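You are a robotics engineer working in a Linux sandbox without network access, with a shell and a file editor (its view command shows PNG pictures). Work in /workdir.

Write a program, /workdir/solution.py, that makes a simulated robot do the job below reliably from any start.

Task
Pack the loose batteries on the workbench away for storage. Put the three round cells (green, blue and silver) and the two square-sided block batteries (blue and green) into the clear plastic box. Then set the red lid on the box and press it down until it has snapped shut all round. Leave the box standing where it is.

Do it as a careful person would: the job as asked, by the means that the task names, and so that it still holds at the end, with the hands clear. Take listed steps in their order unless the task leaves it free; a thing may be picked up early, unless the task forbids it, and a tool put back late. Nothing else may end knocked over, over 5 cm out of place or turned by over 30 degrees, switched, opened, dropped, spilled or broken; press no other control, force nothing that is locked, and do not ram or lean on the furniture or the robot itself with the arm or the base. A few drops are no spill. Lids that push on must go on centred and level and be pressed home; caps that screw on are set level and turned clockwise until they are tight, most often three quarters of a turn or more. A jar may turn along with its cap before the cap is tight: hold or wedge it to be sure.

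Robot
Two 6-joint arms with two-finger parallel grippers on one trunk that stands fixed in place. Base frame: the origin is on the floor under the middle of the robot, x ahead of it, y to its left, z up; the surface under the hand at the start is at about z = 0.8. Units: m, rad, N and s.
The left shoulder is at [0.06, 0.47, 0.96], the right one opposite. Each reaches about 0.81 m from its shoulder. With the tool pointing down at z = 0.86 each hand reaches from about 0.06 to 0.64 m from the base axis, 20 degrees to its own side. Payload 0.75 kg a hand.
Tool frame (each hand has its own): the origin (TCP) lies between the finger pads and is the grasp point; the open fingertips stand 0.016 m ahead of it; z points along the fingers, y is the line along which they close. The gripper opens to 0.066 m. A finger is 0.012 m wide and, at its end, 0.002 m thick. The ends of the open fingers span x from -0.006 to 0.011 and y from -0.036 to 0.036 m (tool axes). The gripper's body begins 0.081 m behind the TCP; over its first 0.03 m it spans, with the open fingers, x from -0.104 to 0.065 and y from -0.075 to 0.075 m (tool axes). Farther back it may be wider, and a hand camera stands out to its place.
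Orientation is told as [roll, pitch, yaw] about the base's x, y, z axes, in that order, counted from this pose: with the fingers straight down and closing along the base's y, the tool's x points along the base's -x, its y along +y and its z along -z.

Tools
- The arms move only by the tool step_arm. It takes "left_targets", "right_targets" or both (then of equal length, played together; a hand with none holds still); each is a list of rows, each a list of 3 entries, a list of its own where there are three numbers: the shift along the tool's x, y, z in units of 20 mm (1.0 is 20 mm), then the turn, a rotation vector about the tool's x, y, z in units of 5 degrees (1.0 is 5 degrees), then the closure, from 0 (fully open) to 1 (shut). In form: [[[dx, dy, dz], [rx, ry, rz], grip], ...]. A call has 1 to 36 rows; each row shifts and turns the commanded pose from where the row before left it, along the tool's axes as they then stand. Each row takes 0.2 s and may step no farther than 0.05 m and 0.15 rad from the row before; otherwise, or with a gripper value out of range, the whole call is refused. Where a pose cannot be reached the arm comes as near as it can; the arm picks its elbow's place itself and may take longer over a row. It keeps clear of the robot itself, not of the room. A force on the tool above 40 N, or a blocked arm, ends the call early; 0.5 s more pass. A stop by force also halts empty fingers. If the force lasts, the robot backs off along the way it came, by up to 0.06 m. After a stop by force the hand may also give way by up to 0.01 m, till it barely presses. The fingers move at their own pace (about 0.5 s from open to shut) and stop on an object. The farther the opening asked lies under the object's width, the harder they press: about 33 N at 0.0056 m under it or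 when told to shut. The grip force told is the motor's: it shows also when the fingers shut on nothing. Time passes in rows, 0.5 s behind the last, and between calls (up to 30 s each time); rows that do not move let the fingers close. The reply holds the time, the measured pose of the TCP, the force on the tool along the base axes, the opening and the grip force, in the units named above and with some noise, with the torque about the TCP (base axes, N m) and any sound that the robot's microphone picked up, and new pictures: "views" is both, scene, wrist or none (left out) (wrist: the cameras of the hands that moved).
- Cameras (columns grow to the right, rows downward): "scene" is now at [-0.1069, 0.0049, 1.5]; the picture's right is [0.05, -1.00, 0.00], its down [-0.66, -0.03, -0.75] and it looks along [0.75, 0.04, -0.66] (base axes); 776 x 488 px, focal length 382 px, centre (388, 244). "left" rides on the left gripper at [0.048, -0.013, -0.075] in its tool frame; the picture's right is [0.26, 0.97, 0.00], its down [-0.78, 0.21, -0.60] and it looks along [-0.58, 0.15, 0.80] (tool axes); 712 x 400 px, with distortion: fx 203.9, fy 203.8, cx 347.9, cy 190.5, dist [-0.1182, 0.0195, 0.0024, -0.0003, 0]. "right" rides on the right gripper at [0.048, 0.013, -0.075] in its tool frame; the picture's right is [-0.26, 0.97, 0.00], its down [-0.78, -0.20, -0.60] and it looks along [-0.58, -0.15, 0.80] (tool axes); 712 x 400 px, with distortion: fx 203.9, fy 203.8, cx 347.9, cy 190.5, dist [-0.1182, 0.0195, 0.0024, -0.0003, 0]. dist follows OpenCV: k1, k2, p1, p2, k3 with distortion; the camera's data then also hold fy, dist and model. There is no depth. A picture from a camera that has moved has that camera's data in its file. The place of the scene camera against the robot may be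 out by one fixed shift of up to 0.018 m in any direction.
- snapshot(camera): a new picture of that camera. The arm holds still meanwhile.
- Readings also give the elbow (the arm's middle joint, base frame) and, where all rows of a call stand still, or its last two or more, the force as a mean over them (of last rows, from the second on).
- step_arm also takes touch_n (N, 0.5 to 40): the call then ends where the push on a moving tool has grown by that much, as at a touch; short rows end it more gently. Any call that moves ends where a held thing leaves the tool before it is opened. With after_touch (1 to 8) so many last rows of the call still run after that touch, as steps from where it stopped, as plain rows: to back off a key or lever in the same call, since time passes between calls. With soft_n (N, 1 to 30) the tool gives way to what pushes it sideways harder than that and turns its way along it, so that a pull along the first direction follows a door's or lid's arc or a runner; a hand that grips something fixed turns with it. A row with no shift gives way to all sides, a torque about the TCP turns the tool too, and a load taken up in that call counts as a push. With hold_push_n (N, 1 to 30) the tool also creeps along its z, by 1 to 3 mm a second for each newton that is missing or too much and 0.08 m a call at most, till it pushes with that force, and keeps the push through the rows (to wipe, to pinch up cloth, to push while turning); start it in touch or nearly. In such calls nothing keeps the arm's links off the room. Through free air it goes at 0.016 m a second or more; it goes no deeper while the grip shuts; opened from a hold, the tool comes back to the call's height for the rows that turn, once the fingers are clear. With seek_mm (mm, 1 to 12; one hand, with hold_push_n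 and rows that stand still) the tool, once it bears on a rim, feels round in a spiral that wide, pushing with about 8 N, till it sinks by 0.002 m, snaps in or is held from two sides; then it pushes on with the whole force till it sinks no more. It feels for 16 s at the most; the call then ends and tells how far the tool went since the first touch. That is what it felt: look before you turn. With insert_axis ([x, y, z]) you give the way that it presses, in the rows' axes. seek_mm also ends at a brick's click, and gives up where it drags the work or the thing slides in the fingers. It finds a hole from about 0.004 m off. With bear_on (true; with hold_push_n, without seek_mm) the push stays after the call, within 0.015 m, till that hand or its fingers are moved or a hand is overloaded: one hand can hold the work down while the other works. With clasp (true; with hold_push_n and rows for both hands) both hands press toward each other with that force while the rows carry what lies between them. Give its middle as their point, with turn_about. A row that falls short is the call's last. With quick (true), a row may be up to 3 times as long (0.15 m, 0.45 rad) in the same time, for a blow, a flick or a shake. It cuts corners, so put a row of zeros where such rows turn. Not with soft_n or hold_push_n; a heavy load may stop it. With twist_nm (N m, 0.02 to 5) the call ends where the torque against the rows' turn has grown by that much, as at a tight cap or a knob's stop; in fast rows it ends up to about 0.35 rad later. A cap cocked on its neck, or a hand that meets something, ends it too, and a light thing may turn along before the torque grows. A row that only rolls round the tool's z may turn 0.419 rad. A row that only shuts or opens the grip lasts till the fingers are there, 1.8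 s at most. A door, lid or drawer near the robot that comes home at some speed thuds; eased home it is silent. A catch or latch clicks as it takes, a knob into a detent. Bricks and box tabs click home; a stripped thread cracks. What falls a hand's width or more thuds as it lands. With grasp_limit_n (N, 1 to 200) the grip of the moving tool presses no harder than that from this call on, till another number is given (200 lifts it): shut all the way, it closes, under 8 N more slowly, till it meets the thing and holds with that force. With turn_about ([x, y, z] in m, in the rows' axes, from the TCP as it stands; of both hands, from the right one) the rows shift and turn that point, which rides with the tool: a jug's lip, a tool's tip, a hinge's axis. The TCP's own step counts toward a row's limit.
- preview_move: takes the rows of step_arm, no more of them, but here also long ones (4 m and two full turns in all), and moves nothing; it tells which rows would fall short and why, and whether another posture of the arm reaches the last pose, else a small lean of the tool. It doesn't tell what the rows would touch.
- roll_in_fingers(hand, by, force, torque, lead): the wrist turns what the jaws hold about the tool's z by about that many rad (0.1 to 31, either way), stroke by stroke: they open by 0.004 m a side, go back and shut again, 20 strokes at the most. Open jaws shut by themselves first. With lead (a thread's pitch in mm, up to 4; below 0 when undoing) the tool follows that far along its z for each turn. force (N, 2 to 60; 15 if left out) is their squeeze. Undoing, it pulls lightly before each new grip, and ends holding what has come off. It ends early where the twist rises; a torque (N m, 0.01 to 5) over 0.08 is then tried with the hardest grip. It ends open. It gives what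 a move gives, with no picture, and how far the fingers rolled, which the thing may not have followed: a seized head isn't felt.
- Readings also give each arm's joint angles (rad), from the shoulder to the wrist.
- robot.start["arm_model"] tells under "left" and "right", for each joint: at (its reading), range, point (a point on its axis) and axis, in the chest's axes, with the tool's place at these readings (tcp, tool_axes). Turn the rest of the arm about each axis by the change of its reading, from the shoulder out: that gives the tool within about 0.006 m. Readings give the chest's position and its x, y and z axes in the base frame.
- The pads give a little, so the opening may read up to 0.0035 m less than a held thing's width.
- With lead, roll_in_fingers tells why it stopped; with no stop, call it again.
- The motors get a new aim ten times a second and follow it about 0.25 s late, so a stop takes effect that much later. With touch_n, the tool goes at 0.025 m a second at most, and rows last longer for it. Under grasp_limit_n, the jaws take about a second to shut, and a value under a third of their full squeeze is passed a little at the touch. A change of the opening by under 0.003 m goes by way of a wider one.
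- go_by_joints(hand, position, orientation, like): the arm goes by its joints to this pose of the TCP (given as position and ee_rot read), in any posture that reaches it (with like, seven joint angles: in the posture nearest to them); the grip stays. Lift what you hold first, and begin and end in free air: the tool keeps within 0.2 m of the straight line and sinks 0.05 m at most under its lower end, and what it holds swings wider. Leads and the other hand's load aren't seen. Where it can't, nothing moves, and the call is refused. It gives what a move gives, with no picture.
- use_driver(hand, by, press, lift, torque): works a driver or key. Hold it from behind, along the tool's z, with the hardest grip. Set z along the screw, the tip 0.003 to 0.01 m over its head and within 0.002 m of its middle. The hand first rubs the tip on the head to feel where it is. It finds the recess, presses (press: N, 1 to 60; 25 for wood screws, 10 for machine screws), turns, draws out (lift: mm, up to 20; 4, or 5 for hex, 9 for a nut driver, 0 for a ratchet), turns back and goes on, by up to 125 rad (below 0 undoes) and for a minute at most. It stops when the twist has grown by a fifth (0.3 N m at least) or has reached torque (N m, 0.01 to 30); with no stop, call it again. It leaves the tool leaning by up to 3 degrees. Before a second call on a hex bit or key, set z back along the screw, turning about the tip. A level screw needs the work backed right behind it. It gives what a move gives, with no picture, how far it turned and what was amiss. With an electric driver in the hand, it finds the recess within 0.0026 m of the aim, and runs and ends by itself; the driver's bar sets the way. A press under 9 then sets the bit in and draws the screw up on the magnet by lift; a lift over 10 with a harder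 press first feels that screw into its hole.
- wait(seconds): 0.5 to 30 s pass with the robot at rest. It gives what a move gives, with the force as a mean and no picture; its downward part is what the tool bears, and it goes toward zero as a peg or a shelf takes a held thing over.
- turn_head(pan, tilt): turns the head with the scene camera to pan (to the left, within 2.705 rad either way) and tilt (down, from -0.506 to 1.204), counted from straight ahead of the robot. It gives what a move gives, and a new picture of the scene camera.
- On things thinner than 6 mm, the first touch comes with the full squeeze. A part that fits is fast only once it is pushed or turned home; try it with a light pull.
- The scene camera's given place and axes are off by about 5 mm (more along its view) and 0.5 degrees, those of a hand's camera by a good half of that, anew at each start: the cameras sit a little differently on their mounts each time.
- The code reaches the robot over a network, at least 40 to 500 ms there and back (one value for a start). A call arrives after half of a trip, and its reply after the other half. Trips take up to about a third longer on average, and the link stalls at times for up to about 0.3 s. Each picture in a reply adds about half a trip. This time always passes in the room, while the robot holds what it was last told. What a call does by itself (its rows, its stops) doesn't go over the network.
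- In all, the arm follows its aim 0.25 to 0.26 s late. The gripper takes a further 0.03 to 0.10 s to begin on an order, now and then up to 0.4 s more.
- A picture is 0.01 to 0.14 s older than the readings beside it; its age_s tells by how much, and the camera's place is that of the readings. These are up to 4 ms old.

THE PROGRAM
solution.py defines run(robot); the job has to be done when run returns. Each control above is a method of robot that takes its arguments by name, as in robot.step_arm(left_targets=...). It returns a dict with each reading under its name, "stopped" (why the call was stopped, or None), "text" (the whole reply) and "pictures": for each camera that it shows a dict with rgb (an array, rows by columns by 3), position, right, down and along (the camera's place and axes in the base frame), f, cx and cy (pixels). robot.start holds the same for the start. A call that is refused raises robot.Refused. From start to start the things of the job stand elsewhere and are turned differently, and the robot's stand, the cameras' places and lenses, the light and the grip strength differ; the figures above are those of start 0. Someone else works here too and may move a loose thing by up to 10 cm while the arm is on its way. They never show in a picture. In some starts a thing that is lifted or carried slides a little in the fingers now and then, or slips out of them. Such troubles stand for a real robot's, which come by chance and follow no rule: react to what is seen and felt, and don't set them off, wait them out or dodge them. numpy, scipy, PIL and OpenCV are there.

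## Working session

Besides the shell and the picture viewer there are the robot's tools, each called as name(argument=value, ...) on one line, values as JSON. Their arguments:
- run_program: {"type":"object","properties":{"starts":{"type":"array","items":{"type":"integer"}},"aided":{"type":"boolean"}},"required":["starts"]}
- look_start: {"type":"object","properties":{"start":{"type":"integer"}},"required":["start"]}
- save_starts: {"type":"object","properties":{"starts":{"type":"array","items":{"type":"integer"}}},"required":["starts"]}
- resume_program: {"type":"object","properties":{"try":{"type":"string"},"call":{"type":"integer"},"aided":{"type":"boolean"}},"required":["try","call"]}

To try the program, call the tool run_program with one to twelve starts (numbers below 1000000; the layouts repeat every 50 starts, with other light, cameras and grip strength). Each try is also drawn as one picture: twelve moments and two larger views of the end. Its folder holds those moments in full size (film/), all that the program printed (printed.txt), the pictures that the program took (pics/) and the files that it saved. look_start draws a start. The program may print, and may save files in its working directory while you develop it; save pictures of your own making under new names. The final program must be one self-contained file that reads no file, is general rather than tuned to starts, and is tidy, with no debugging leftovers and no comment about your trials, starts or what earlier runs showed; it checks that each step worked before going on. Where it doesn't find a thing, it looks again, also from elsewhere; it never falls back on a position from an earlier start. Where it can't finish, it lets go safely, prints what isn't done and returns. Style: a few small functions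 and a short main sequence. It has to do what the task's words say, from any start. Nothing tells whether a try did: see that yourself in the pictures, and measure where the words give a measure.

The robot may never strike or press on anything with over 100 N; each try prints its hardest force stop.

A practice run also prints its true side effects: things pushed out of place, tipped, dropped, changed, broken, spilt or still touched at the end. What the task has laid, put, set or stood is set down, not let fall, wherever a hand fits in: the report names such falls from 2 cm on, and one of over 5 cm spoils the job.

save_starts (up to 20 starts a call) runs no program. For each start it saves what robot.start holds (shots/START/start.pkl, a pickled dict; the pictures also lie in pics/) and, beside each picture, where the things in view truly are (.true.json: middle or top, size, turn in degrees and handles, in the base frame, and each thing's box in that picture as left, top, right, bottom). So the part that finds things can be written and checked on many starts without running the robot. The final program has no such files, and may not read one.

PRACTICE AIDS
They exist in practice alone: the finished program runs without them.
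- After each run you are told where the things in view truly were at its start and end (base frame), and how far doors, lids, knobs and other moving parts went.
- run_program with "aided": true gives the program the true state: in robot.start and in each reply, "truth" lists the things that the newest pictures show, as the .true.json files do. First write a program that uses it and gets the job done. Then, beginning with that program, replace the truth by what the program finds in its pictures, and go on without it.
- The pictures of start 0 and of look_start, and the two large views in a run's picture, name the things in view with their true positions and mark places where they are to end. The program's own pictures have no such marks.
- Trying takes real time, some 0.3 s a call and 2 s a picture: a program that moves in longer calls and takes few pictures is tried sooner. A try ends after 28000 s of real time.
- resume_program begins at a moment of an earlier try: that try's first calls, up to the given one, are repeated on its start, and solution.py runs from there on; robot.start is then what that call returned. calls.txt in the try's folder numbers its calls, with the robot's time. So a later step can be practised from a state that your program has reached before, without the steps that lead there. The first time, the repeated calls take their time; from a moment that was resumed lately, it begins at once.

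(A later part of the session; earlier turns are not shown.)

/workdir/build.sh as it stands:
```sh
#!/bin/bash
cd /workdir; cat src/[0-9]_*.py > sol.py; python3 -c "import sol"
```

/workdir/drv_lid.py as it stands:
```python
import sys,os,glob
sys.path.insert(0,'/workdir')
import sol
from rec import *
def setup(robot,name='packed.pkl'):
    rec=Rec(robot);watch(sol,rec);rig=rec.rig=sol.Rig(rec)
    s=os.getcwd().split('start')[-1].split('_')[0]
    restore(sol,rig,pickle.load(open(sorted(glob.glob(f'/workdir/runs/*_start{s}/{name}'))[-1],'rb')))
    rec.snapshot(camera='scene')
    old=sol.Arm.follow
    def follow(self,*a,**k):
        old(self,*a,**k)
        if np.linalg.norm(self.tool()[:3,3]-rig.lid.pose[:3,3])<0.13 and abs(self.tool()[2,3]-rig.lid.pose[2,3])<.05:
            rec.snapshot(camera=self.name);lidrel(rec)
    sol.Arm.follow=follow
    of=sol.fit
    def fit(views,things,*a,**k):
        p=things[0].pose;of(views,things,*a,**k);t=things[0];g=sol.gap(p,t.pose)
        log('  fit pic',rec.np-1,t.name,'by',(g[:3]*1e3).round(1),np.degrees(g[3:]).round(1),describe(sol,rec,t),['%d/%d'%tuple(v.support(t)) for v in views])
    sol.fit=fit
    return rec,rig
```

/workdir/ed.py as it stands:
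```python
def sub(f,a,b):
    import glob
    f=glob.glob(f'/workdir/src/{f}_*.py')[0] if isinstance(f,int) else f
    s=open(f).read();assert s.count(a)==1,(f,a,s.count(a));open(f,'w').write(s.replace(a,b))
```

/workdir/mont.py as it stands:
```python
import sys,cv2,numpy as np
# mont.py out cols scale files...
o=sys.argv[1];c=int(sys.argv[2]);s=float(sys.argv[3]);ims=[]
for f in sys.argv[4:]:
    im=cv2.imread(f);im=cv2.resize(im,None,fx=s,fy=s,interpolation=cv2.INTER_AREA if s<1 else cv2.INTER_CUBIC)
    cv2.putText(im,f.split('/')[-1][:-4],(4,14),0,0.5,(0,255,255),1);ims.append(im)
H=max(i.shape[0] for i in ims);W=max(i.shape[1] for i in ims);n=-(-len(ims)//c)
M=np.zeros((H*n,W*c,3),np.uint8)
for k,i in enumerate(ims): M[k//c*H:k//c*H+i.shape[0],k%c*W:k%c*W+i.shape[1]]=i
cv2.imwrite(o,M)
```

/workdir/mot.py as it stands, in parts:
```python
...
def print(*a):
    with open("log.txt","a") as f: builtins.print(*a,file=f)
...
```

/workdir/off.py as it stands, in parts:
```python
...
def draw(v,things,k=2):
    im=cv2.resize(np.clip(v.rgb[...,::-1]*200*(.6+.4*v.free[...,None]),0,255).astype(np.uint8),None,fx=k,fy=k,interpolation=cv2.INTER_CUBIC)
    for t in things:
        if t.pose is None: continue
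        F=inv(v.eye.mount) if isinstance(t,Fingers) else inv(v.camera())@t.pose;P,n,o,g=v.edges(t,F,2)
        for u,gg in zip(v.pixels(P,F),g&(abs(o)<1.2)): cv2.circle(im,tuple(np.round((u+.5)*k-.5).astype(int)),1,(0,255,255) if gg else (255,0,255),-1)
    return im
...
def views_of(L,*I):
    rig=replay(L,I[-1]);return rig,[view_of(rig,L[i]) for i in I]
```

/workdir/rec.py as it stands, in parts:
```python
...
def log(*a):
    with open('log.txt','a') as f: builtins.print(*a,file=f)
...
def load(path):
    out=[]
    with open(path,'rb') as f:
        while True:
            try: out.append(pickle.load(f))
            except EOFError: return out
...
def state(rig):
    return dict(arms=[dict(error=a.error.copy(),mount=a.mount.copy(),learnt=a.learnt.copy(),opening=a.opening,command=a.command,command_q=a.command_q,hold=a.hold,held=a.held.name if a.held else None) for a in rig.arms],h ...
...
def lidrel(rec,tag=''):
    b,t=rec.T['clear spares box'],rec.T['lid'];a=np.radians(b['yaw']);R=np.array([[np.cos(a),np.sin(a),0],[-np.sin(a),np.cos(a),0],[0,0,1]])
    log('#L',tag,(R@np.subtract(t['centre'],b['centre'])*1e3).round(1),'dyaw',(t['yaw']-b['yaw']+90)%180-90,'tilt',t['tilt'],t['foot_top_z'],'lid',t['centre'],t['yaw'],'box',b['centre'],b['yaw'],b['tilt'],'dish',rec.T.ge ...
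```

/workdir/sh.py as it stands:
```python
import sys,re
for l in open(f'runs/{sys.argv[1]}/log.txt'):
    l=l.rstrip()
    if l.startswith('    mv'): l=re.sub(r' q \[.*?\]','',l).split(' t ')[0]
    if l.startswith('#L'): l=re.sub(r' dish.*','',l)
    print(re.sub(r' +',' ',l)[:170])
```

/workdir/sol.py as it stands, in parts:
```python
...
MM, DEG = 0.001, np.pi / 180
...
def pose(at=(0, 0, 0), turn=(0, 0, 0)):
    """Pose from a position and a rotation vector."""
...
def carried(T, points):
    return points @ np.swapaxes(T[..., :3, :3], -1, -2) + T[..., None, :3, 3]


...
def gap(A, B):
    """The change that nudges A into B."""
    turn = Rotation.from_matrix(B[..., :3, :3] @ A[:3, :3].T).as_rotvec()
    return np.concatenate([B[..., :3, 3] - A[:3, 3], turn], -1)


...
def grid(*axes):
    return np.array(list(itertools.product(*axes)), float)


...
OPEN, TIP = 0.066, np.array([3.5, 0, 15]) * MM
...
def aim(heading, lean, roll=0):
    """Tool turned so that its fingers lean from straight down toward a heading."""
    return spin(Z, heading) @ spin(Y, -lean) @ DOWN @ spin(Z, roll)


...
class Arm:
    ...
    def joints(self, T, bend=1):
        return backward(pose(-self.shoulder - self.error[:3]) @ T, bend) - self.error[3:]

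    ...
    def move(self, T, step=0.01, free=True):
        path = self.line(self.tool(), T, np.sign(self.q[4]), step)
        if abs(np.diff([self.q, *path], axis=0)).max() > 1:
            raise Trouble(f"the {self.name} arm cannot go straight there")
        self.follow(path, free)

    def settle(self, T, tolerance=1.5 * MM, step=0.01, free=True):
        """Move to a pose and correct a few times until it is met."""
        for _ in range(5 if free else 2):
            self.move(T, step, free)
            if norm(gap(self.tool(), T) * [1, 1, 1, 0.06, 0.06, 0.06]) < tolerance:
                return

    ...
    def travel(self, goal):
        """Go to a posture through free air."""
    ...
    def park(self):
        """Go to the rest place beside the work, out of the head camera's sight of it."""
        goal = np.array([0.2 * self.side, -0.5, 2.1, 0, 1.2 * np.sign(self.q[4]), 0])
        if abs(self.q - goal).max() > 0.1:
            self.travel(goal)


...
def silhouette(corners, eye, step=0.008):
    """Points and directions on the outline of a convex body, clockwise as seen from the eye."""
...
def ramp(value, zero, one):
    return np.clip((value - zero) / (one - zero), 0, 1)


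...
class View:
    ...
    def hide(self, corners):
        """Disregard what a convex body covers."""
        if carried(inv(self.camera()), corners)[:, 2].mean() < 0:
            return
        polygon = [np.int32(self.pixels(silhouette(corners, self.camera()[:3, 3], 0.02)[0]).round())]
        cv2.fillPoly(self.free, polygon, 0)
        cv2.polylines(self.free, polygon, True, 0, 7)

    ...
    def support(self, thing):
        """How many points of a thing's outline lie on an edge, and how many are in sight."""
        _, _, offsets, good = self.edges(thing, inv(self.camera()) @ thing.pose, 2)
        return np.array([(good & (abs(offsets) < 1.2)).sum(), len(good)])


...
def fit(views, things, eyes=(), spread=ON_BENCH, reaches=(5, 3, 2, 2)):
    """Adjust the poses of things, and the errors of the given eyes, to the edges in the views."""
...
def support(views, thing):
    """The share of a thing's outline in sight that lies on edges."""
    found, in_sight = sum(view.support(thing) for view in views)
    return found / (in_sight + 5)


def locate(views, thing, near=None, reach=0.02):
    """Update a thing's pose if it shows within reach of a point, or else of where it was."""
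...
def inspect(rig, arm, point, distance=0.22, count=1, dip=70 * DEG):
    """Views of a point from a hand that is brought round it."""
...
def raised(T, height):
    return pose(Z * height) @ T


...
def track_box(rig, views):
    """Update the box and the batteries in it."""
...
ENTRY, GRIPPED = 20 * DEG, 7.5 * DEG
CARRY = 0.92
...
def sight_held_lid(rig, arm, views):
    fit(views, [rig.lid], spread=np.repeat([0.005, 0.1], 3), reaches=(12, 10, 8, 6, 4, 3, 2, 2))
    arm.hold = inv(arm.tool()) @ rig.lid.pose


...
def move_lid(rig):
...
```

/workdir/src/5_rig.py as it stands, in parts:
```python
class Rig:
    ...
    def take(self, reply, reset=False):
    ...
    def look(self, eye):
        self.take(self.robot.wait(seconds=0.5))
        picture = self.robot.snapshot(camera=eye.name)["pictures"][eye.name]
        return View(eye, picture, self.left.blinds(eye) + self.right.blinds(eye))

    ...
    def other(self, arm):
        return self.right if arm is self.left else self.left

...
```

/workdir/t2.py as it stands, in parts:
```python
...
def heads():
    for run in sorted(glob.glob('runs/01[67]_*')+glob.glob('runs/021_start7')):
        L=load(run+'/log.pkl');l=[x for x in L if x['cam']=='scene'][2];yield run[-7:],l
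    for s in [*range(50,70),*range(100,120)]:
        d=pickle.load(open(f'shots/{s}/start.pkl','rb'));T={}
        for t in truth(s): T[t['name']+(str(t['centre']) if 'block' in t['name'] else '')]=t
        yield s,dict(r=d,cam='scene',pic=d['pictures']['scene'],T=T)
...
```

View /workdir/v/m.png

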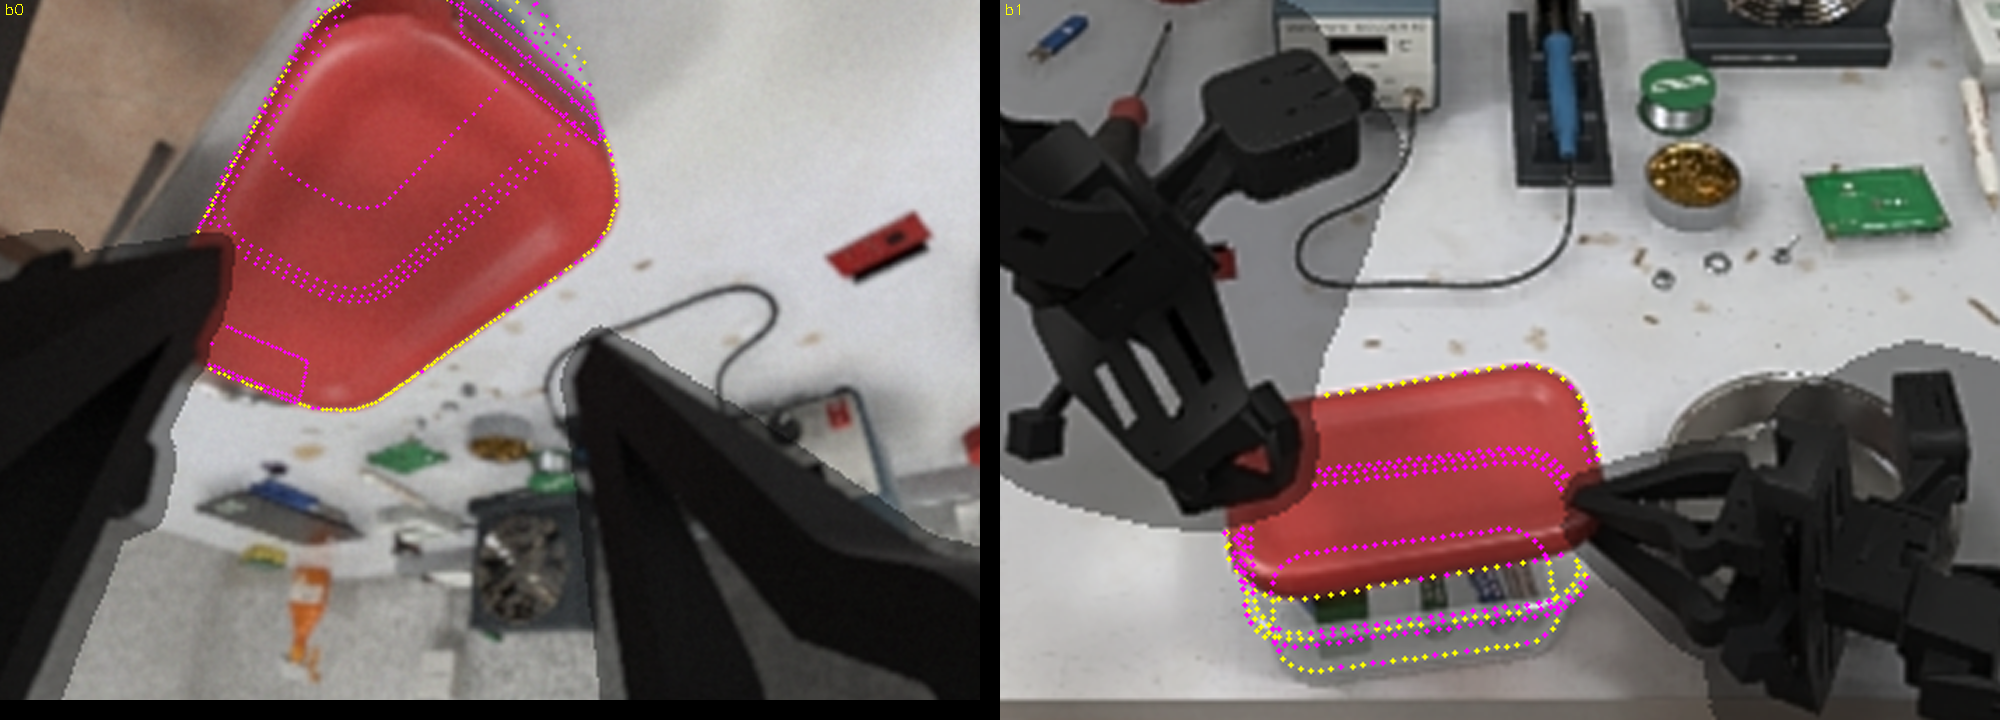

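```bash
cd /workdir && cat > u1.py <<'E'
from off import *
ims=[]
for run,I in (('025_start3',(2,26)),('024_start5',(3,17))):
  L=load(f'runs/{run}/log.pkl')
  for i in I:
    rig,V=views_of(L,i);print(L[i]['cam'],L[i]['pic']['rgb'][200,350]/V[0].rgb[200,350])
    cv2.imwrite(f'v/a{len(ims)}.png',draw(V[0],[rig.lid]));ims.append(f'v/a{len(ims)}.png')
E
python3 u1.py && python3 mont.py v/m.png 2 0.7 v/a[0-3].png
```

```text
right [192.1  114.87 109.23]
right [217.37 138.84 133.75]
right [203.41 196.86 192.12]
right [194.34 198.34 191.71]
```

View /workdir/v/m.png

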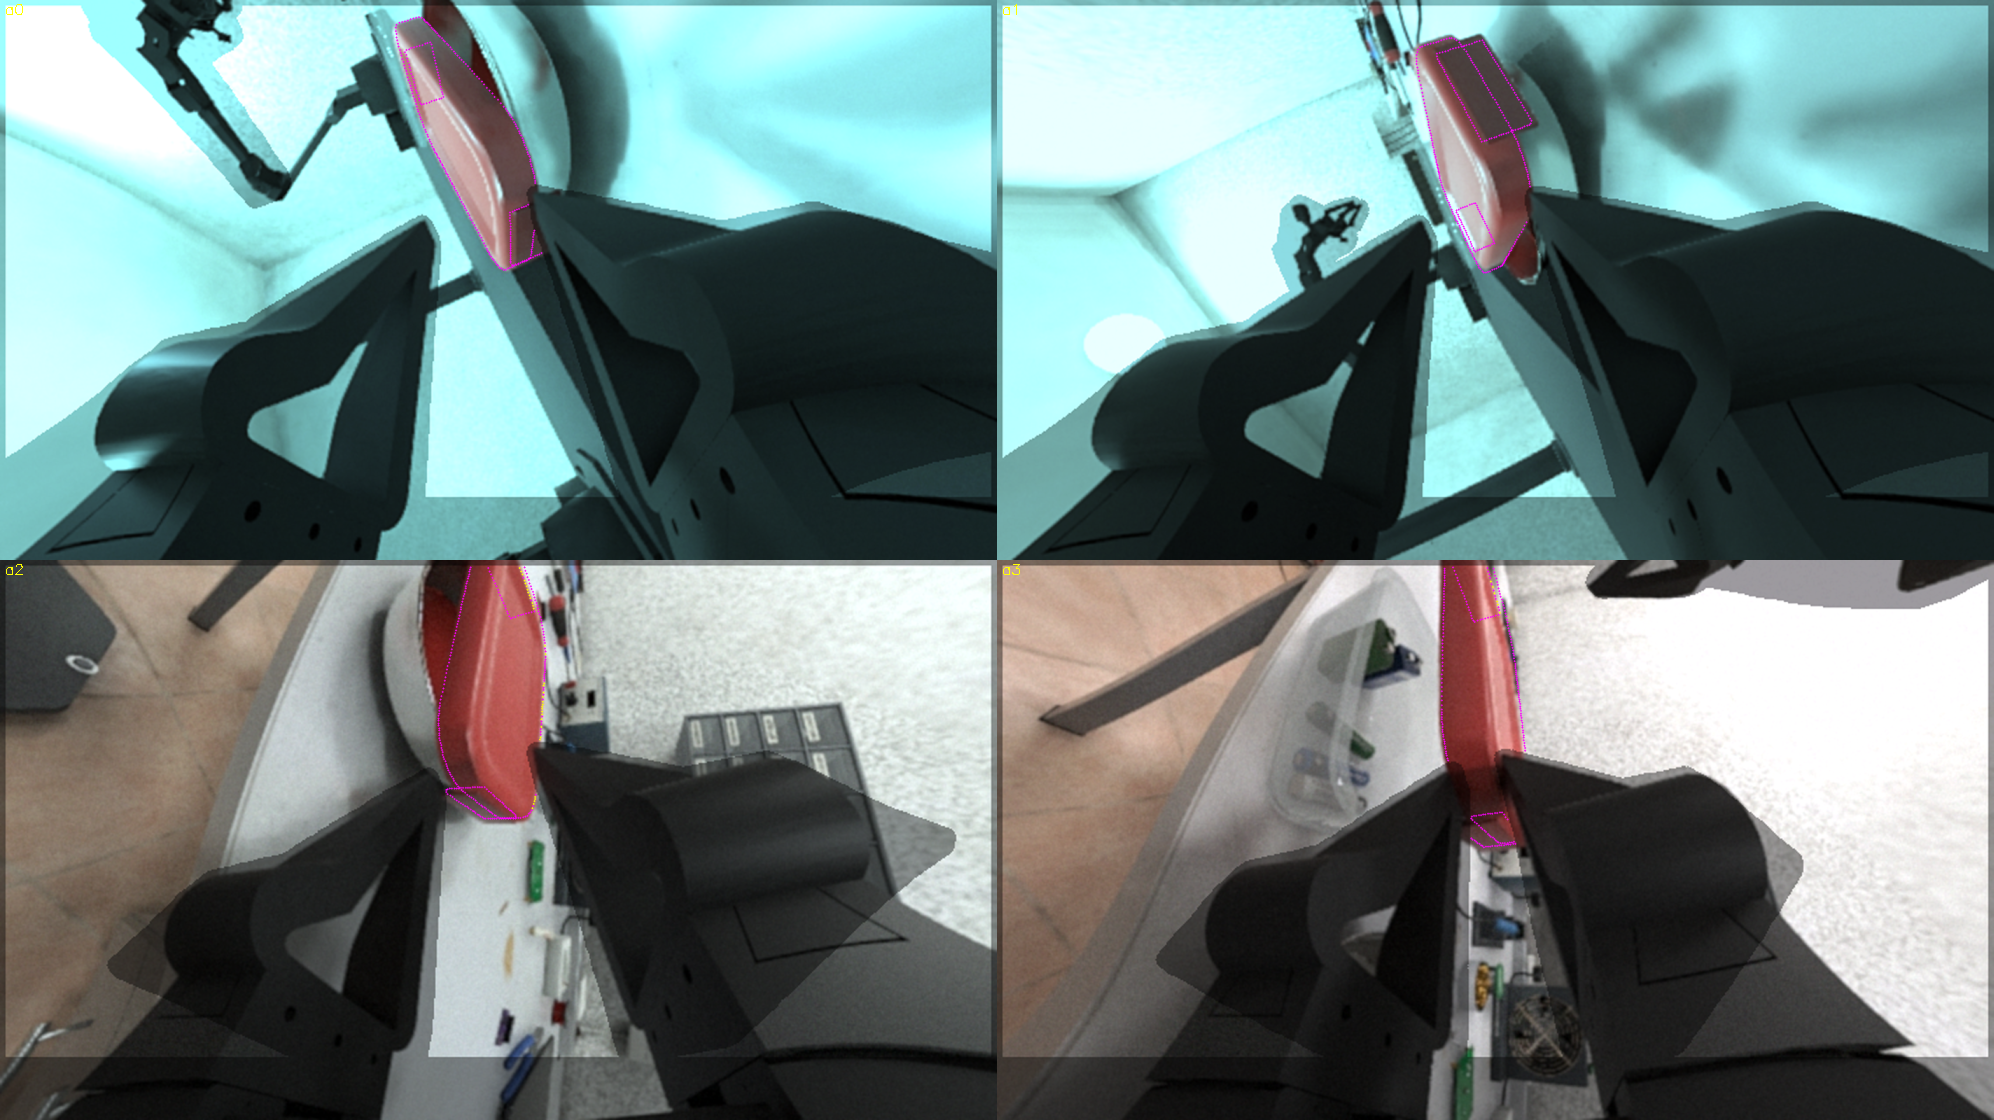

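```bash
cd /workdir && python3 - <<'E'
from ed import sub
sub(4,"""        bench = bench[seen > 0.5] if seen.mean() > 0.05 else self.rgb.reshape(-1, 3)
""","""        seen = (seen > 0.5) & (bench.min(-1) > 0.7 * bench.max(-1))
        bench = bench[seen] if seen.mean() > 0.05 else self.rgb.reshape(-1, 3)
""")
E
./build.sh; cat > u1.py <<'E'
from off import *
for run,I in (('025_start3',(2,16,26)),('024_start5',(3,17))):
  L=load(f'runs/{run}/log.pkl')
  for i in I:
    rig,V=views_of(L,i);p=rig.lid.pose
    fit(V, [rig.lid], spread=np.repeat([2 * MM, 1e-5], 3), reaches=(10, 6, 4, 3, 2))
    print(L[i]['cam'],L[i]['pic']['rgb'][200,350]/V[0].rgb[200,350],V[0].support(rig.lid),gap(p,rig.lid.pose)*1e3)
L=load('runs/024_start5/log.pkl')
rig,V=views_of(L,15,16,17);p=rig.lid.pose
for S in ((0,1,2),(1,2),(2,),(0,2)):
  rig.lid.pose=p;fit([V[i] for i in S],[rig.lid],spread=np.repeat([0.005, 0.1], 3), reaches=(12, 10, 8, 6, 4, 3, 2, 2));print(S,gap(p,rig.lid.pose)*np.repeat([1e3,57.3],3))
for v in V: v.hide(carried(rig.lid.pose,rig.lid.corners))
b=rig.box.pose
for d in ((0,0),(2,0),(-2,0),(0,2),(0,-2),(5,0),(0,5),(0,30),(30,0)):
  rig.box.pose=pose([*np.array(d)*MM,0])@b;print(d,[v.support(rig.box) for v in V])
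for S in ((0,1,2),(1,2),(2,),(1,)):
  rig.box.pose=b;fit([V[i] for i in S],[rig.box]);print(S,gap(b,rig.box.pose)*np.repeat([1e3,57.3],3),[v.support(rig.box) for v in V])
rig.box.pose=b
cv2.imwrite('v/a0.png',draw(V[2],[rig.box],4)[:950,650:1450]);cv2.imwrite('v/a1.png',draw(V[2],[],4)[:950,650:1450])
# colour casts
import pickle
r=[]
for s in [*range(20),*range(50,70),*range(100,120)]:
  st=pickle.load(open(f'shots/{s}/start.pkl','rb'))
  for c,p in st['pictures'].items():
    a=p['rgb'].reshape(-1,3).astype(float);w=np.median(a[a.min(1)>=.75*np.percentile(a.min(1),90)],0);r.append(w.min()/w.max())
print(np.percentile(r,[0,2,10,50]))
E
python3 u1.py && python3 mont.py v/m.png 2 1 v/a[0-1].png
```

```text
right [158.86 153.69 149.06] [ 72 316] [-0.09 -1.46 -0.13  0.   -0.   -0.  ]
scene [210.85 217.72 220.22] [49 98] [-1.84 -0.96 -0.67 -0.   -0.    0.  ]
right [210.88 204.53 202.72] [ 38 373] [ 1.04 -2.05 -0.11 -0.   -0.   -0.  ]
right [210.12 203.17 198.62] [ 80 310] [-1.63 -3.01  0.06 -0.    0.    0.  ]
right [194.54 198.81 192.07] [ 67 244] [ 1.85  4.11 -2.71 -0.    0.    0.  ]
(0, 1, 2) [ 0.6   0.04 -2.09 -0.72  0.05  0.34]
(1, 2) [ 1.57 -0.18 -2.55 -0.83  0.08  0.18]
(2,) [ 3.48  0.57 -3.07 -0.84 -0.4   0.02]
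(0, 2) [ 0.53  0.05 -2.07 -0.74  0.06  0.28]
(0, 0) [array([28, 78]), array([ 58, 142]), array([ 23, 206])]
(2, 0) [array([11, 74]), array([ 33, 139]), array([ 26, 206])]
(-2, 0) [array([20, 82]), array([ 65, 146]), array([ 52, 211])]
(0, 2) [array([16, 82]), array([ 41, 143]), array([ 27, 209])]
(0, -2) [array([ 7, 73]), array([ 64, 143]), array([ 31, 207])]
(5, 0) [array([12, 70]), array([ 14, 133]), array([ 35, 201])]
(0, 5) [array([13, 86]), array([ 47, 144]), array([ 25, 208])]
(0, 30) [array([  6, 103]), array([ 18, 166]), array([ 20, 198])]
(30, 0) [array([10, 45]), array([ 0, 18]), array([ 17, 162])]
(0, 1, 2) [-1.13  0.28 -0.   -0.   -0.   -1.57] [array([27, 78]), array([ 63, 144]), array([ 50, 210])]
(1, 2) [-1.14 -1.06 -0.   -0.   -0.   -1.26] [array([11, 77]), array([ 65, 144]), array([ 52, 210])]
(2,) [-0.23 -2.4  -0.   -0.   -0.   -2.26] [array([ 5, 69]), array([ 52, 141]), array([ 61, 211])]
(1,) [-1.25 -1.26 -0.   -0.    0.   -0.17] [array([15, 78]), array([ 70, 144]), array([ 40, 209])]
[0.81 0.85 0.89 0.94]
```

View /workdir/v/m.png

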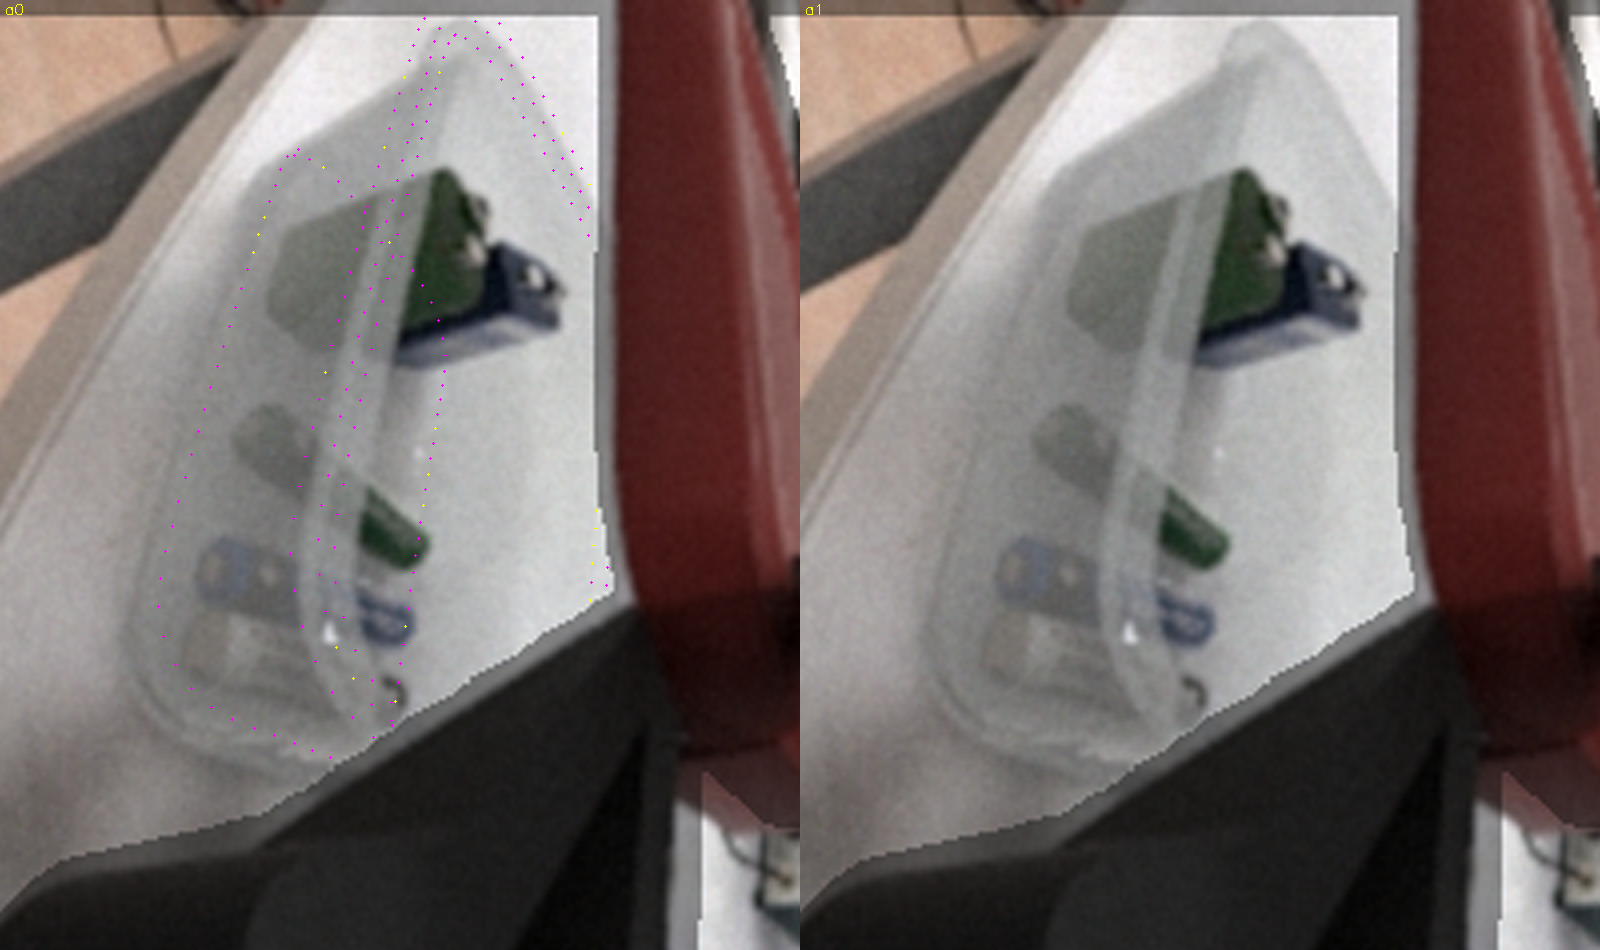

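```bash
cd /workdir && cat > u1.py <<'E'
from off import *
k=0
for run,I,sl in (('025_start3',(26,),np.s_[:850,1100:1750]),('024_start5',(3,8),np.s_[:850,1100:1750])):
  L=load(f'runs/{run}/log.pkl')
  for i in I:
    rig,V=views_of(L,i);p=rig.lid.pose
    fit(V, [rig.lid], spread=np.repeat([2 * MM, 1e-2], 3), reaches=(10, 6, 4, 3, 2))
    print(V[0].support(rig.lid),gap(p,rig.lid.pose)*1e3)
    cv2.imwrite(f'v/a{k}.png',draw(V[0],[rig.lid],4)[sl]);k+=1
E
python3 u1.py && python3 mont.py v/m.png 3 1 v/a[0-2].png
```

```text
[ 50 371] [  0.85  -1.59  -0.49   0.09 -16.9    4.01]
[106 316] [ 0.21 -2.7  -1.16 -7.56 -9.51 -1.28]
[ 99 318] [  1.18   0.75  -0.46  -6.94 -13.67   1.06]
```

View /workdir/v/m.png

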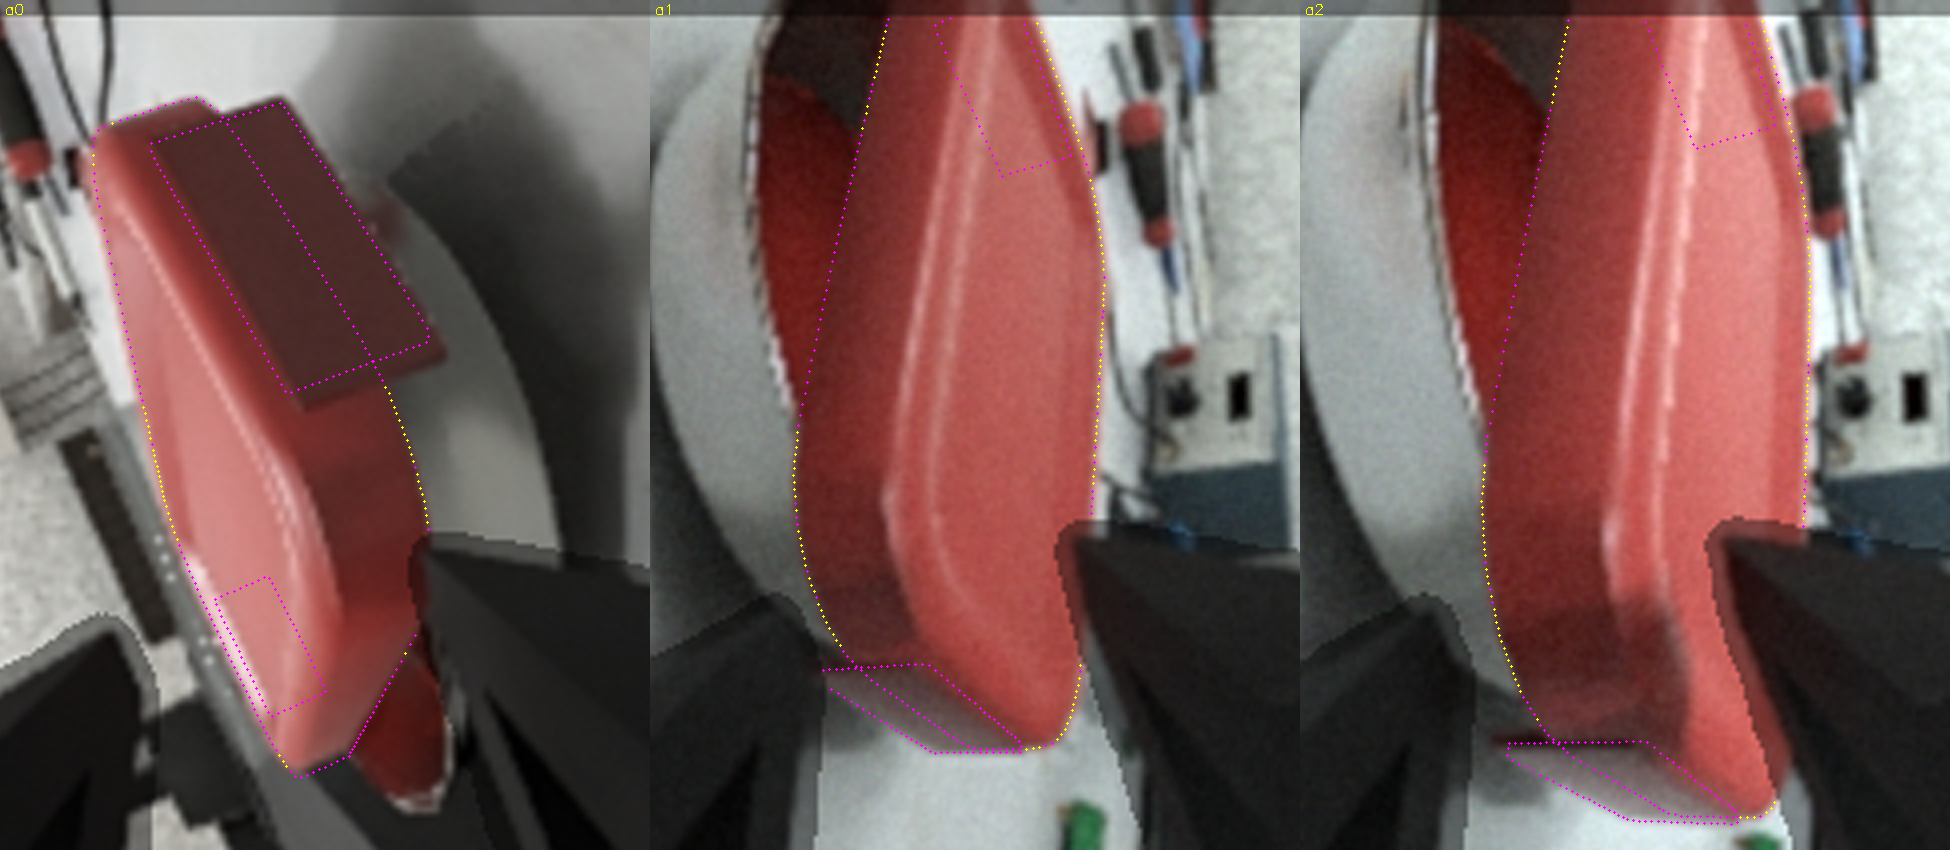

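```bash
cd /workdir && python3 - <<'E'
from ed import sub
sub(3,'''
    tab = grid((83.5, 85.5), (-22, 22), (-16, 4)) * MM

    def outline(self, eye):
        """Its body, and the tab that hangs at each end."""
        return np.concatenate([silhouette(corners, eye) for corners in (self.corners, self.tab, self.tab * [-1, 1, 1])], axis=1)
''','')
sub(4,'ramp(lead[..., 0], 0.28, 0.45)','ramp(lead[..., 0], 0.21, 0.39)')
sub(8,'ENTRY, GRIPPED = 20 * DEG, 7.5 * DEG\nCARRY = 0.92','ENTRY, GRIPPED = 20 * DEG, 7.5 * DEG\nBITE, CARRY = 0.01, 0.92')
sub(8,'depth=8 * MM','depth=BITE')
sub(8,'(-0.02, 0.008)','(-0.02, BITE)')
sub(8,'spread=np.repeat([2 * MM, 1e-5], 3)','spread=np.repeat([2 * MM, 0.5 * DEG], 3)')
sub(8,'''    arm, seat = pinch.arm, inv(rig.box.pose) @ pinch.goal
''','''    arm = pinch.arm
''')
sub(8,'''    views = inspect(rig, rig.other(arm), pinch.goal[:3, 3], dip=35 * DEG) + [rig.look(rig.head)]
    sight_held_lid(rig, arm, views + [rig.look(arm)])
    track_box(rig, views)
    pinch.goal = rig.box.pose @ seat
''','''    views = inspect(rig, rig.other(arm), rig.lid.pose[:3, 3], dip=35 * DEG) + [rig.look(rig.head)]
    sight_held_lid(rig, arm, views + [rig.look(arm)])
''')
E
./build.sh; cat > solution.py <<'E'
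import sys
sys.path.insert(0,'/workdir')
from drv_lid import *
def run(robot):
    rec,rig=setup(robot)
    for i in range(2):
        sol.move_lid(rig)
        if rig.lid.pose[2,3]>.856: break
        for a in rig.arms: a.park()
        sol.locate(sol.inspect(rig,rig.right,rig.lid.pose[:3,3])+[rig.look(rig.head)],rig.lid)
    for a in rig.arms: rig.look(a)
    for a in rig.arms: a.park()
    rig.look(rig.head);lidrel(rec,'end')
    rig.take(rec.wait(seconds=.5));pickle.dump(state(rig),open('landed.pkl','wb'));print(rec.n)
E
```

```text
(no output)
```

resume_program(try="022_start5", call=221, aided=true)

```text
start 5: the program ran to its end; ended at 446 s after 61 calls; force stops 0; side effects: none; picture: runs/026_start5/film.png
truly, at the start (base frame, m): green rechargeable cell middle [0.45, 0.15, 0.807], turned 0.0 degrees; clear spares box middle [0.317, 0.013, 0.83], turned -82.0 degrees; blue rechargeable cell middle [0.39, 0.15, 0.807], turned 0.0 degrees; silver rechargeable cell middle [0.33, 0.15, 0.807], turned 0.0 degrees; block battery middle [0.444, 0.0, 0.824], turned -56.0 degrees; block battery middle [0.418, -0.057, 0.824], turned -175.0 degrees; lid middle [0.36, -0.19, 0.85], turned -90.0 degrees; steel parts dish middle [0.36, -0.19, 0.821], turned -90.0 degrees; large nut middle [0.538, -0.14, 0.803], turned -90.0 degrees; large washer middle [0.553, -0.175, 0.801], turned -10.0 degrees; wing nut middle [0.558, -0.215, 0.807], turned -50.0 degrees; soldering iron cord middle [0.578, 0.005, 0.808]; brass wool tip cleaner middle [0.61, -0.165, 0.814], turned -90.0 degrees; circuit board with a cold joint middle [0.6, -0.28, 0.806], turned -84.0 degrees; red spare board middle [0.55, 0.145, 0.804], turned -79.0 degrees;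 soldering iron middle [0.7, -0.085, 0.838], turned 90.0 degrees
truly, at the end (base frame, m): clear spares box middle [0.318, 0.003, 0.83], turned -82.0 degrees; purple spare board middle [0.545, -0.455, 0.804], turned -113.0 degrees; black spare board middle [0.545, 0.455, 0.804], turned -116.0 degrees; parts scale tare button middle [0.574, -0.675, 0.819], slid to -0.0 (shut 0.0, open 0.002); pliers middle [0.631, -0.521, 0.807], turned 2.0 degrees; marker pen middle [0.61, 0.38, 0.809], turned -20.0 degrees; steel parts dish middle [0.36, -0.19, 0.821], turned -90.0 degrees; parts scale middle [0.66, -0.62, 0.809], turned -90.0 degrees; circuit board with a cold joint middle [0.6, -0.28, 0.806], turned -84.0 degrees; flux pen middle [0.654, -0.363, 0.807], turned -97.0 degrees
truly, parts that move: parts scale tare button slides from 0 (shut) to 2 (open) mm: -0 at the start, -0 to -0 on the way, -0 at the end; heat dial turns from -125 (shut) to 125 (open) degrees: -125 at the start, -125 to -125 on the way, -125 at the end; soldering station switch turns from -10 (shut) to 10 (open) degrees: -10 at the start, -10 to -10 on the way, -10 at the end
61
```

```bash
cd /workdir && python3 sh.py 026_start5 | sed 's/ lid \[.*box/ box/' | tail -n +5
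```

```text
#L [201.6 12.1 20. ] dyaw -8.0 tilt 0 [0.842, 0.859] box [0.32, 0.008, 0.83] -82.0 0
 fit pic 3 red lid by [ 0.1 -3. -0.9] [-0.5 -0.4 -0.2] [ 0.3701 -0.1877 0.849 ] yaw 90.0 tilt 0.7 ERR [10.1 2.3 -1. ] -0.0 tt 0 ['98/202']
 mv 9 r [ 0.3262 -0.2795 0.8577] e [-1. 1.7 0.5] [0.4 0.4 0.4] F [-1.7, 0.0, 4.7] w 0.0359
#L [201.6 12.1 20. ] dyaw -8.0 tilt 0 [0.842, 0.859] box [0.32, 0.008, 0.83] -82.0 0
 mv 11 r [ 0.3278 -0.2806 0.8577] e [0.6 0.6 0.5] [ 0.2 0.1 -0.3] F [0.4, -2.5, -4.7] w 0.0359
#L [201.6 12.1 20. ] dyaw -8.0 tilt 0 [0.842, 0.859] box [0.32, 0.008, 0.83] -82.0 0
 mv 13 r [ 0.334 -0.2681 0.8516] e [-1.5 1.7 -0.5] [0.2 0.2 0.3] F [-5.2, 0.0, 3.9] w 0.0359
#L [201.6 12.1 20. ] dyaw -8.0 tilt 0 [0.842, 0.859] box [0.32, 0.008, 0.83] -82.0 0
 mv 15 r [ 0.3342 -0.2683 0.8516] e [-1.4 1.5 -0.5] [0.2 0.2 0.3] F [-5.0, 1.3, -3.2] w 0.0359
#L [201.6 12.1 20. ] dyaw -8.0 tilt 0 [0.842, 0.859] box [0.32, 0.008, 0.83] -82.0 0
 mv 17 r [ 0.3348 -0.2668 0.8537] e [0.6 1.6 2.1] [ 0.7 -0. -0.1] F [-3.8, -1.7, -0.1] w 0.0182
#L [202.5 10.9 21. ] dyaw -8.0 tilt 0 [0.842, 0.859] box [0.32, 0.008, 0.83] -82.0 0
 mv 19 r [ 0.3351 -0.2666 0.854 ] e [0.4 0.2 0.3] [-0.1 -0. -0.1] F [-1.3, -4.2, 2.3] w 0.0182
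#L [202.5 10.9 20. ] dyaw -8.0 tilt 0 [0.842, 0.859] box [0.32, 0.008, 0.83] -82.0 0
 mv 21 r [ 0.3348 -0.2682 0.9219] e [0.4 0.6 0.8] [ 0.5 -0. 0.2] F [1.5, 1.4, -5.8] w 0.0179
#L [203.3 9.8 104. ] dyaw -7.0 tilt 11 [0.908, 0.96] box [0.32, 0.008, 0.83] -82.0 0
 mv 23 r [ 0.3349 -0.2683 0.9221] e [ 0.1 -0.1 0.2] [ 0. 0. -0.2] F [0.6, -2.6, 2.6] w 0.0172
#L [203.3 9.8 104. ] dyaw -7.0 tilt 11 [0.908, 0.96] box [0.32, 0.008, 0.83] -82.0 0
 mv 25 r [ 0.3041 -0.0765 0.9182] e [-0.1 -1.8 -2.9] [-0.8 0. 0.2] F [0.0, -3.3, 0.1] w 0.0172
#L [ 4.4 -4.7 98. ] dyaw 2.0 tilt 10 [0.904, 0.952] box [0.32, 0.008, 0.83] -82.0 0
 mv 27 r [ 0.3037 -0.0751 0.912 ] e [-0.5 -0.8 -1.8] [-0.5 0. 0.1] F [-1.3, -0.9, 0.8] w 0.0172
#L [ 2.4 -4.4 89. ] dyaw 2.0 tilt 9 [0.898, 0.941] box [0.32, 0.008, 0.83] -82.0 0
 mv 29 l [0.2856 0.107 1.005 ] e [-2.3 1.8 0.3] [-0. -0.1 -0.1] F [-0.5, 0.3, 0.6] w 0.066
 fit pic 16 red lid by [-3.2 -3.3 11.7] [ 8.1 -6.3 1.4] [0.3245 0.0101 0.9202] yaw 99.9 tilt 8.9 ERR [ 7.5 5.1 -0.8] -0.1 tt 9 ['115/193', '51/68', '88/163']
 mv 36 r [ 0.3092 -0.0666 0.8917] e [ 0.4 -0.9 0.3] [-0.2 -0.2 -0. ] F [-0.2, 1.7, -3.0] w 0.0172
#L [-3.4 4.5 53. ] dyaw 0.0 tilt 4 [0.869, 0.897] box [0.32, 0.008, 0.83] -82.0 0
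 mv 38 r [ 0.3078 -0.0659 0.8831] e [-1. -0.2 -1.3] [-0.6 0.1 0.2] F [-1.4, -1.4, -4.2] w 0.0172
#L [-4.7 2.7 44. ] dyaw 0.0 tilt 4 [0.859, 0.889] box [0.32, 0.008, 0.83] -82.0 0
 mv 40 r [ 0.3094 -0.0721 0.8855] e [-0.2 -0.5 1.1] [-0.1 -0.2 0.2] F [-1.5, 1.3, 1.2] w 0.0172
#L [-1.8 1.3 47. ] dyaw 0.0 tilt 4 [0.862, 0.891] box [0.322, 0.005, 0.83] -82.0 0
 mv 42 r [ 0.3126 -0.0732 0.8766] e [1.7 0.3 1.9] [ 0.1 -0.1 -0.2] F [-0.2, -0.6, 0.6] w 0.0172
#L [-0.4 4.1 39. ] dyaw 0.0 tilt 5 [0.854, 0.883] box [0.322, 0.005, 0.83] -82.0 0
 mv 44 r [ 0.3052 -0.0757 0.8767] e [ 1.7 -0.7 2.1] [-0.1 -0.4 -0.1] F [-0.3, -3.0, 0.1] w 0.0172
#L [-1. 0.1 38. ] dyaw 0.0 tilt 5 [0.854, 0.883] box [0.318, 0.003, 0.83] -82.0 0
 mv 46 r [ 0.3038 -0.0749 0.8762] e [2.1 0.4 1.9] [ 0.2 -0.3 -0.3] F [2.6, 2.9, -2.1] w 0.0172
#L [-1. 0.1 37. ] dyaw 0.0 tilt 4 [0.852, 0.882] box [0.318, 0.003, 0.83] -82.0 0
 mv 48 r [ 0.3047 -0.0746 0.8803] e [0.8 0.3 4.1] [ 0.4 -0.4 -0.1] F [-2.2, -1.3, -0.5] w 0.0242
#L [-0.9 1.1 36. ] dyaw 0.0 tilt 6 [0.848, 0.884] box [0.318, 0.003, 0.83] -82.0 0
 mv 50 r [ 0.2933 -0.0992 0.8891] e [ 1.6 -1.7 -0.9] [-0.3 -0. -0.2] F [1.3, -0.6, -1.4] w 0.0242
#L [ 0. 0. 31.] dyaw 0.0 tilt 0 [0.852, 0.869] box [0.318, 0.003, 0.83] -82.0 0
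 mv 52 r [ 0.2938 -0.1001 0.949 ] e [ 0.5 -0.9 -0.1] [ 0. -0.1 0.1] F [1.4, 1.8, -3.0] w 0.0242
 mv 57 l [0.3305 0.5332 1.0558] e [-0.4 -1.9 -1.2] [-1.1 -0.4 -0. ] F [2.8, -0.7, -0.5] w 0.066
 mv 58 r [ 0.338 -0.5224 1.0569] e [-0.7 -2.6 -3.1] [ 1.2 -0.3 -0.1] F [-2.8, -1.2, -5.3] w 0.0242
#L end [ 0. 0. 31.] dyaw 0.0 tilt 0 [0.852, 0.869] box [0.318, 0.003, 0.83] -82.0 0
```

```bash
cd /workdir && tail -2 runs/026_start5/calls.txt | cut -c1-200; cat > solution.py <<'E'
import sys
sys.path.insert(0,'/workdir')
from drv_lid import *
from sol import *
def run(robot):
    rec,rig=setup(robot,'landed.pkl')
    arm=rig.right
    views=inspect(rig,arm,rig.lid.pose[:3,3],0.24,2)+[rig.look(rig.head)]
    rig.lid.pose=rig.box.pose@pose(Z*(rig.box.h+0.001))
    sol.fit(views,[rig.lid],spread=np.repeat([0.005, 0.1], 3), reaches=(12, 10, 8, 6, 4, 3, 2, 2))
    arm.opening=0
    for x,y in ((50,0),(-50,0),(0,0),(0,22),(0,-22)):
        p=carried(rig.lid.pose,np.array([[x*MM,y*MM,0]]))[0];t=p-arm.shoulder
        T=pose(p)@aim(np.arctan2(t[1],t[0]),0)@pose(-TIP)
        log('press',x,y,arm.joints(T))
        if x==50: arm.travel(arm.joints(raised(T,.05)))
        arm.settle(raised(T,.02))
        for d in (8,4,0,-4,-8,-12,-16):
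            arm.move(raised(T,d*MM),step=.002,free=False)
        arm.move(raised(T,.02),free=False)
E
```

```text
281 445.0 s snapshot
282 446.1 s wait
```

resume_program(try="026_start5", call=282, aided=true)

```text
start 5: the program ran to its end; ended at 591 s after 126 calls; force stops 0; side effects: spares box was pushed out of place; picture: runs/027_start5/film.png
truly, at the start (base frame, m): green rechargeable cell middle [0.45, 0.15, 0.807], turned 0.0 degrees; clear spares box middle [0.317, 0.013, 0.83], turned -82.0 degrees; blue rechargeable cell middle [0.39, 0.15, 0.807], turned 0.0 degrees; silver rechargeable cell middle [0.33, 0.15, 0.807], turned 0.0 degrees; block battery middle [0.444, 0.0, 0.824], turned -56.0 degrees; block battery middle [0.418, -0.057, 0.824], turned -175.0 degrees; lid middle [0.36, -0.19, 0.85], turned -90.0 degrees; steel parts dish middle [0.36, -0.19, 0.821], turned -90.0 degrees; large nut middle [0.538, -0.14, 0.803], turned -90.0 degrees; large washer middle [0.553, -0.175, 0.801], turned -10.0 degrees; wing nut middle [0.558, -0.215, 0.807], turned -50.0 degrees; soldering iron cord middle [0.578, 0.005, 0.808]; brass wool tip cleaner middle [0.61, -0.165, 0.814], turned -90.0 degrees; circuit board with a cold joint middle [0.6, -0.28, 0.806], turned -84.0 degrees; red spare board middle [0.55, 0.145, 0.804], turned -79.0 degrees; soldering iron middle [0.7, -0.085, 0.838], turned 90.0 degrees
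truly, at the end (base frame, m): clear spares box middle [0.329, -0.038, 0.83], turned -79.0 degrees; lid middle [0.329, -0.038, 0.861], turned -79.0 degrees; steel parts dish middle [0.363, -0.195, 0.821], turned -91.0 degrees; soldering iron cord middle [0.578, 0.005, 0.808]; large nut middle [0.538, -0.14, 0.803], turned -90.0 degrees; red spare board middle [0.55, 0.145, 0.804], turned -79.0 degrees; large washer middle [0.553, -0.175, 0.801], turned -10.0 degrees; wing nut middle [0.558, -0.215, 0.807], turned -50.0 degrees; brass wool tip cleaner middle [0.61, -0.165, 0.814], turned -90.0 degrees; black spare board middle [0.545, 0.455, 0.804], turned -116.0 degrees; heat dial middle [0.68, 0.05, 0.83], turned to -125.0 degrees (shut -125.0, open 125.0); soldering iron middle [0.7, -0.085, 0.838], turned 90.0 degrees; soldering station switch middle [0.684, 0.088, 0.827], turned to -10.0 degrees (shut -10.0, open 10.0); iron stand middle [0.711, -0.085, 0.827], turned -90.0 degrees; circuit board with a cold joint middle [0.6, -0.28, 0.806], turned -84.0 degrees; cross screwdriver middle [0.69, 0.205, 0.815], turned -6.0 degrees
truly, parts that move: parts scale tare button slides from 0 (shut) to 2 (open) mm: -0 at the start, -0 to -0 on the way, -0 at the end; heat dial turns from -125 (shut) to 125 (open) degrees: -125 at the start, -125 to -125 on the way, -125 at the end; soldering station switch turns from -10 (shut) to 10 (open) degrees: -10 at the start, -10 to -10 on the way, -10 at the end
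```

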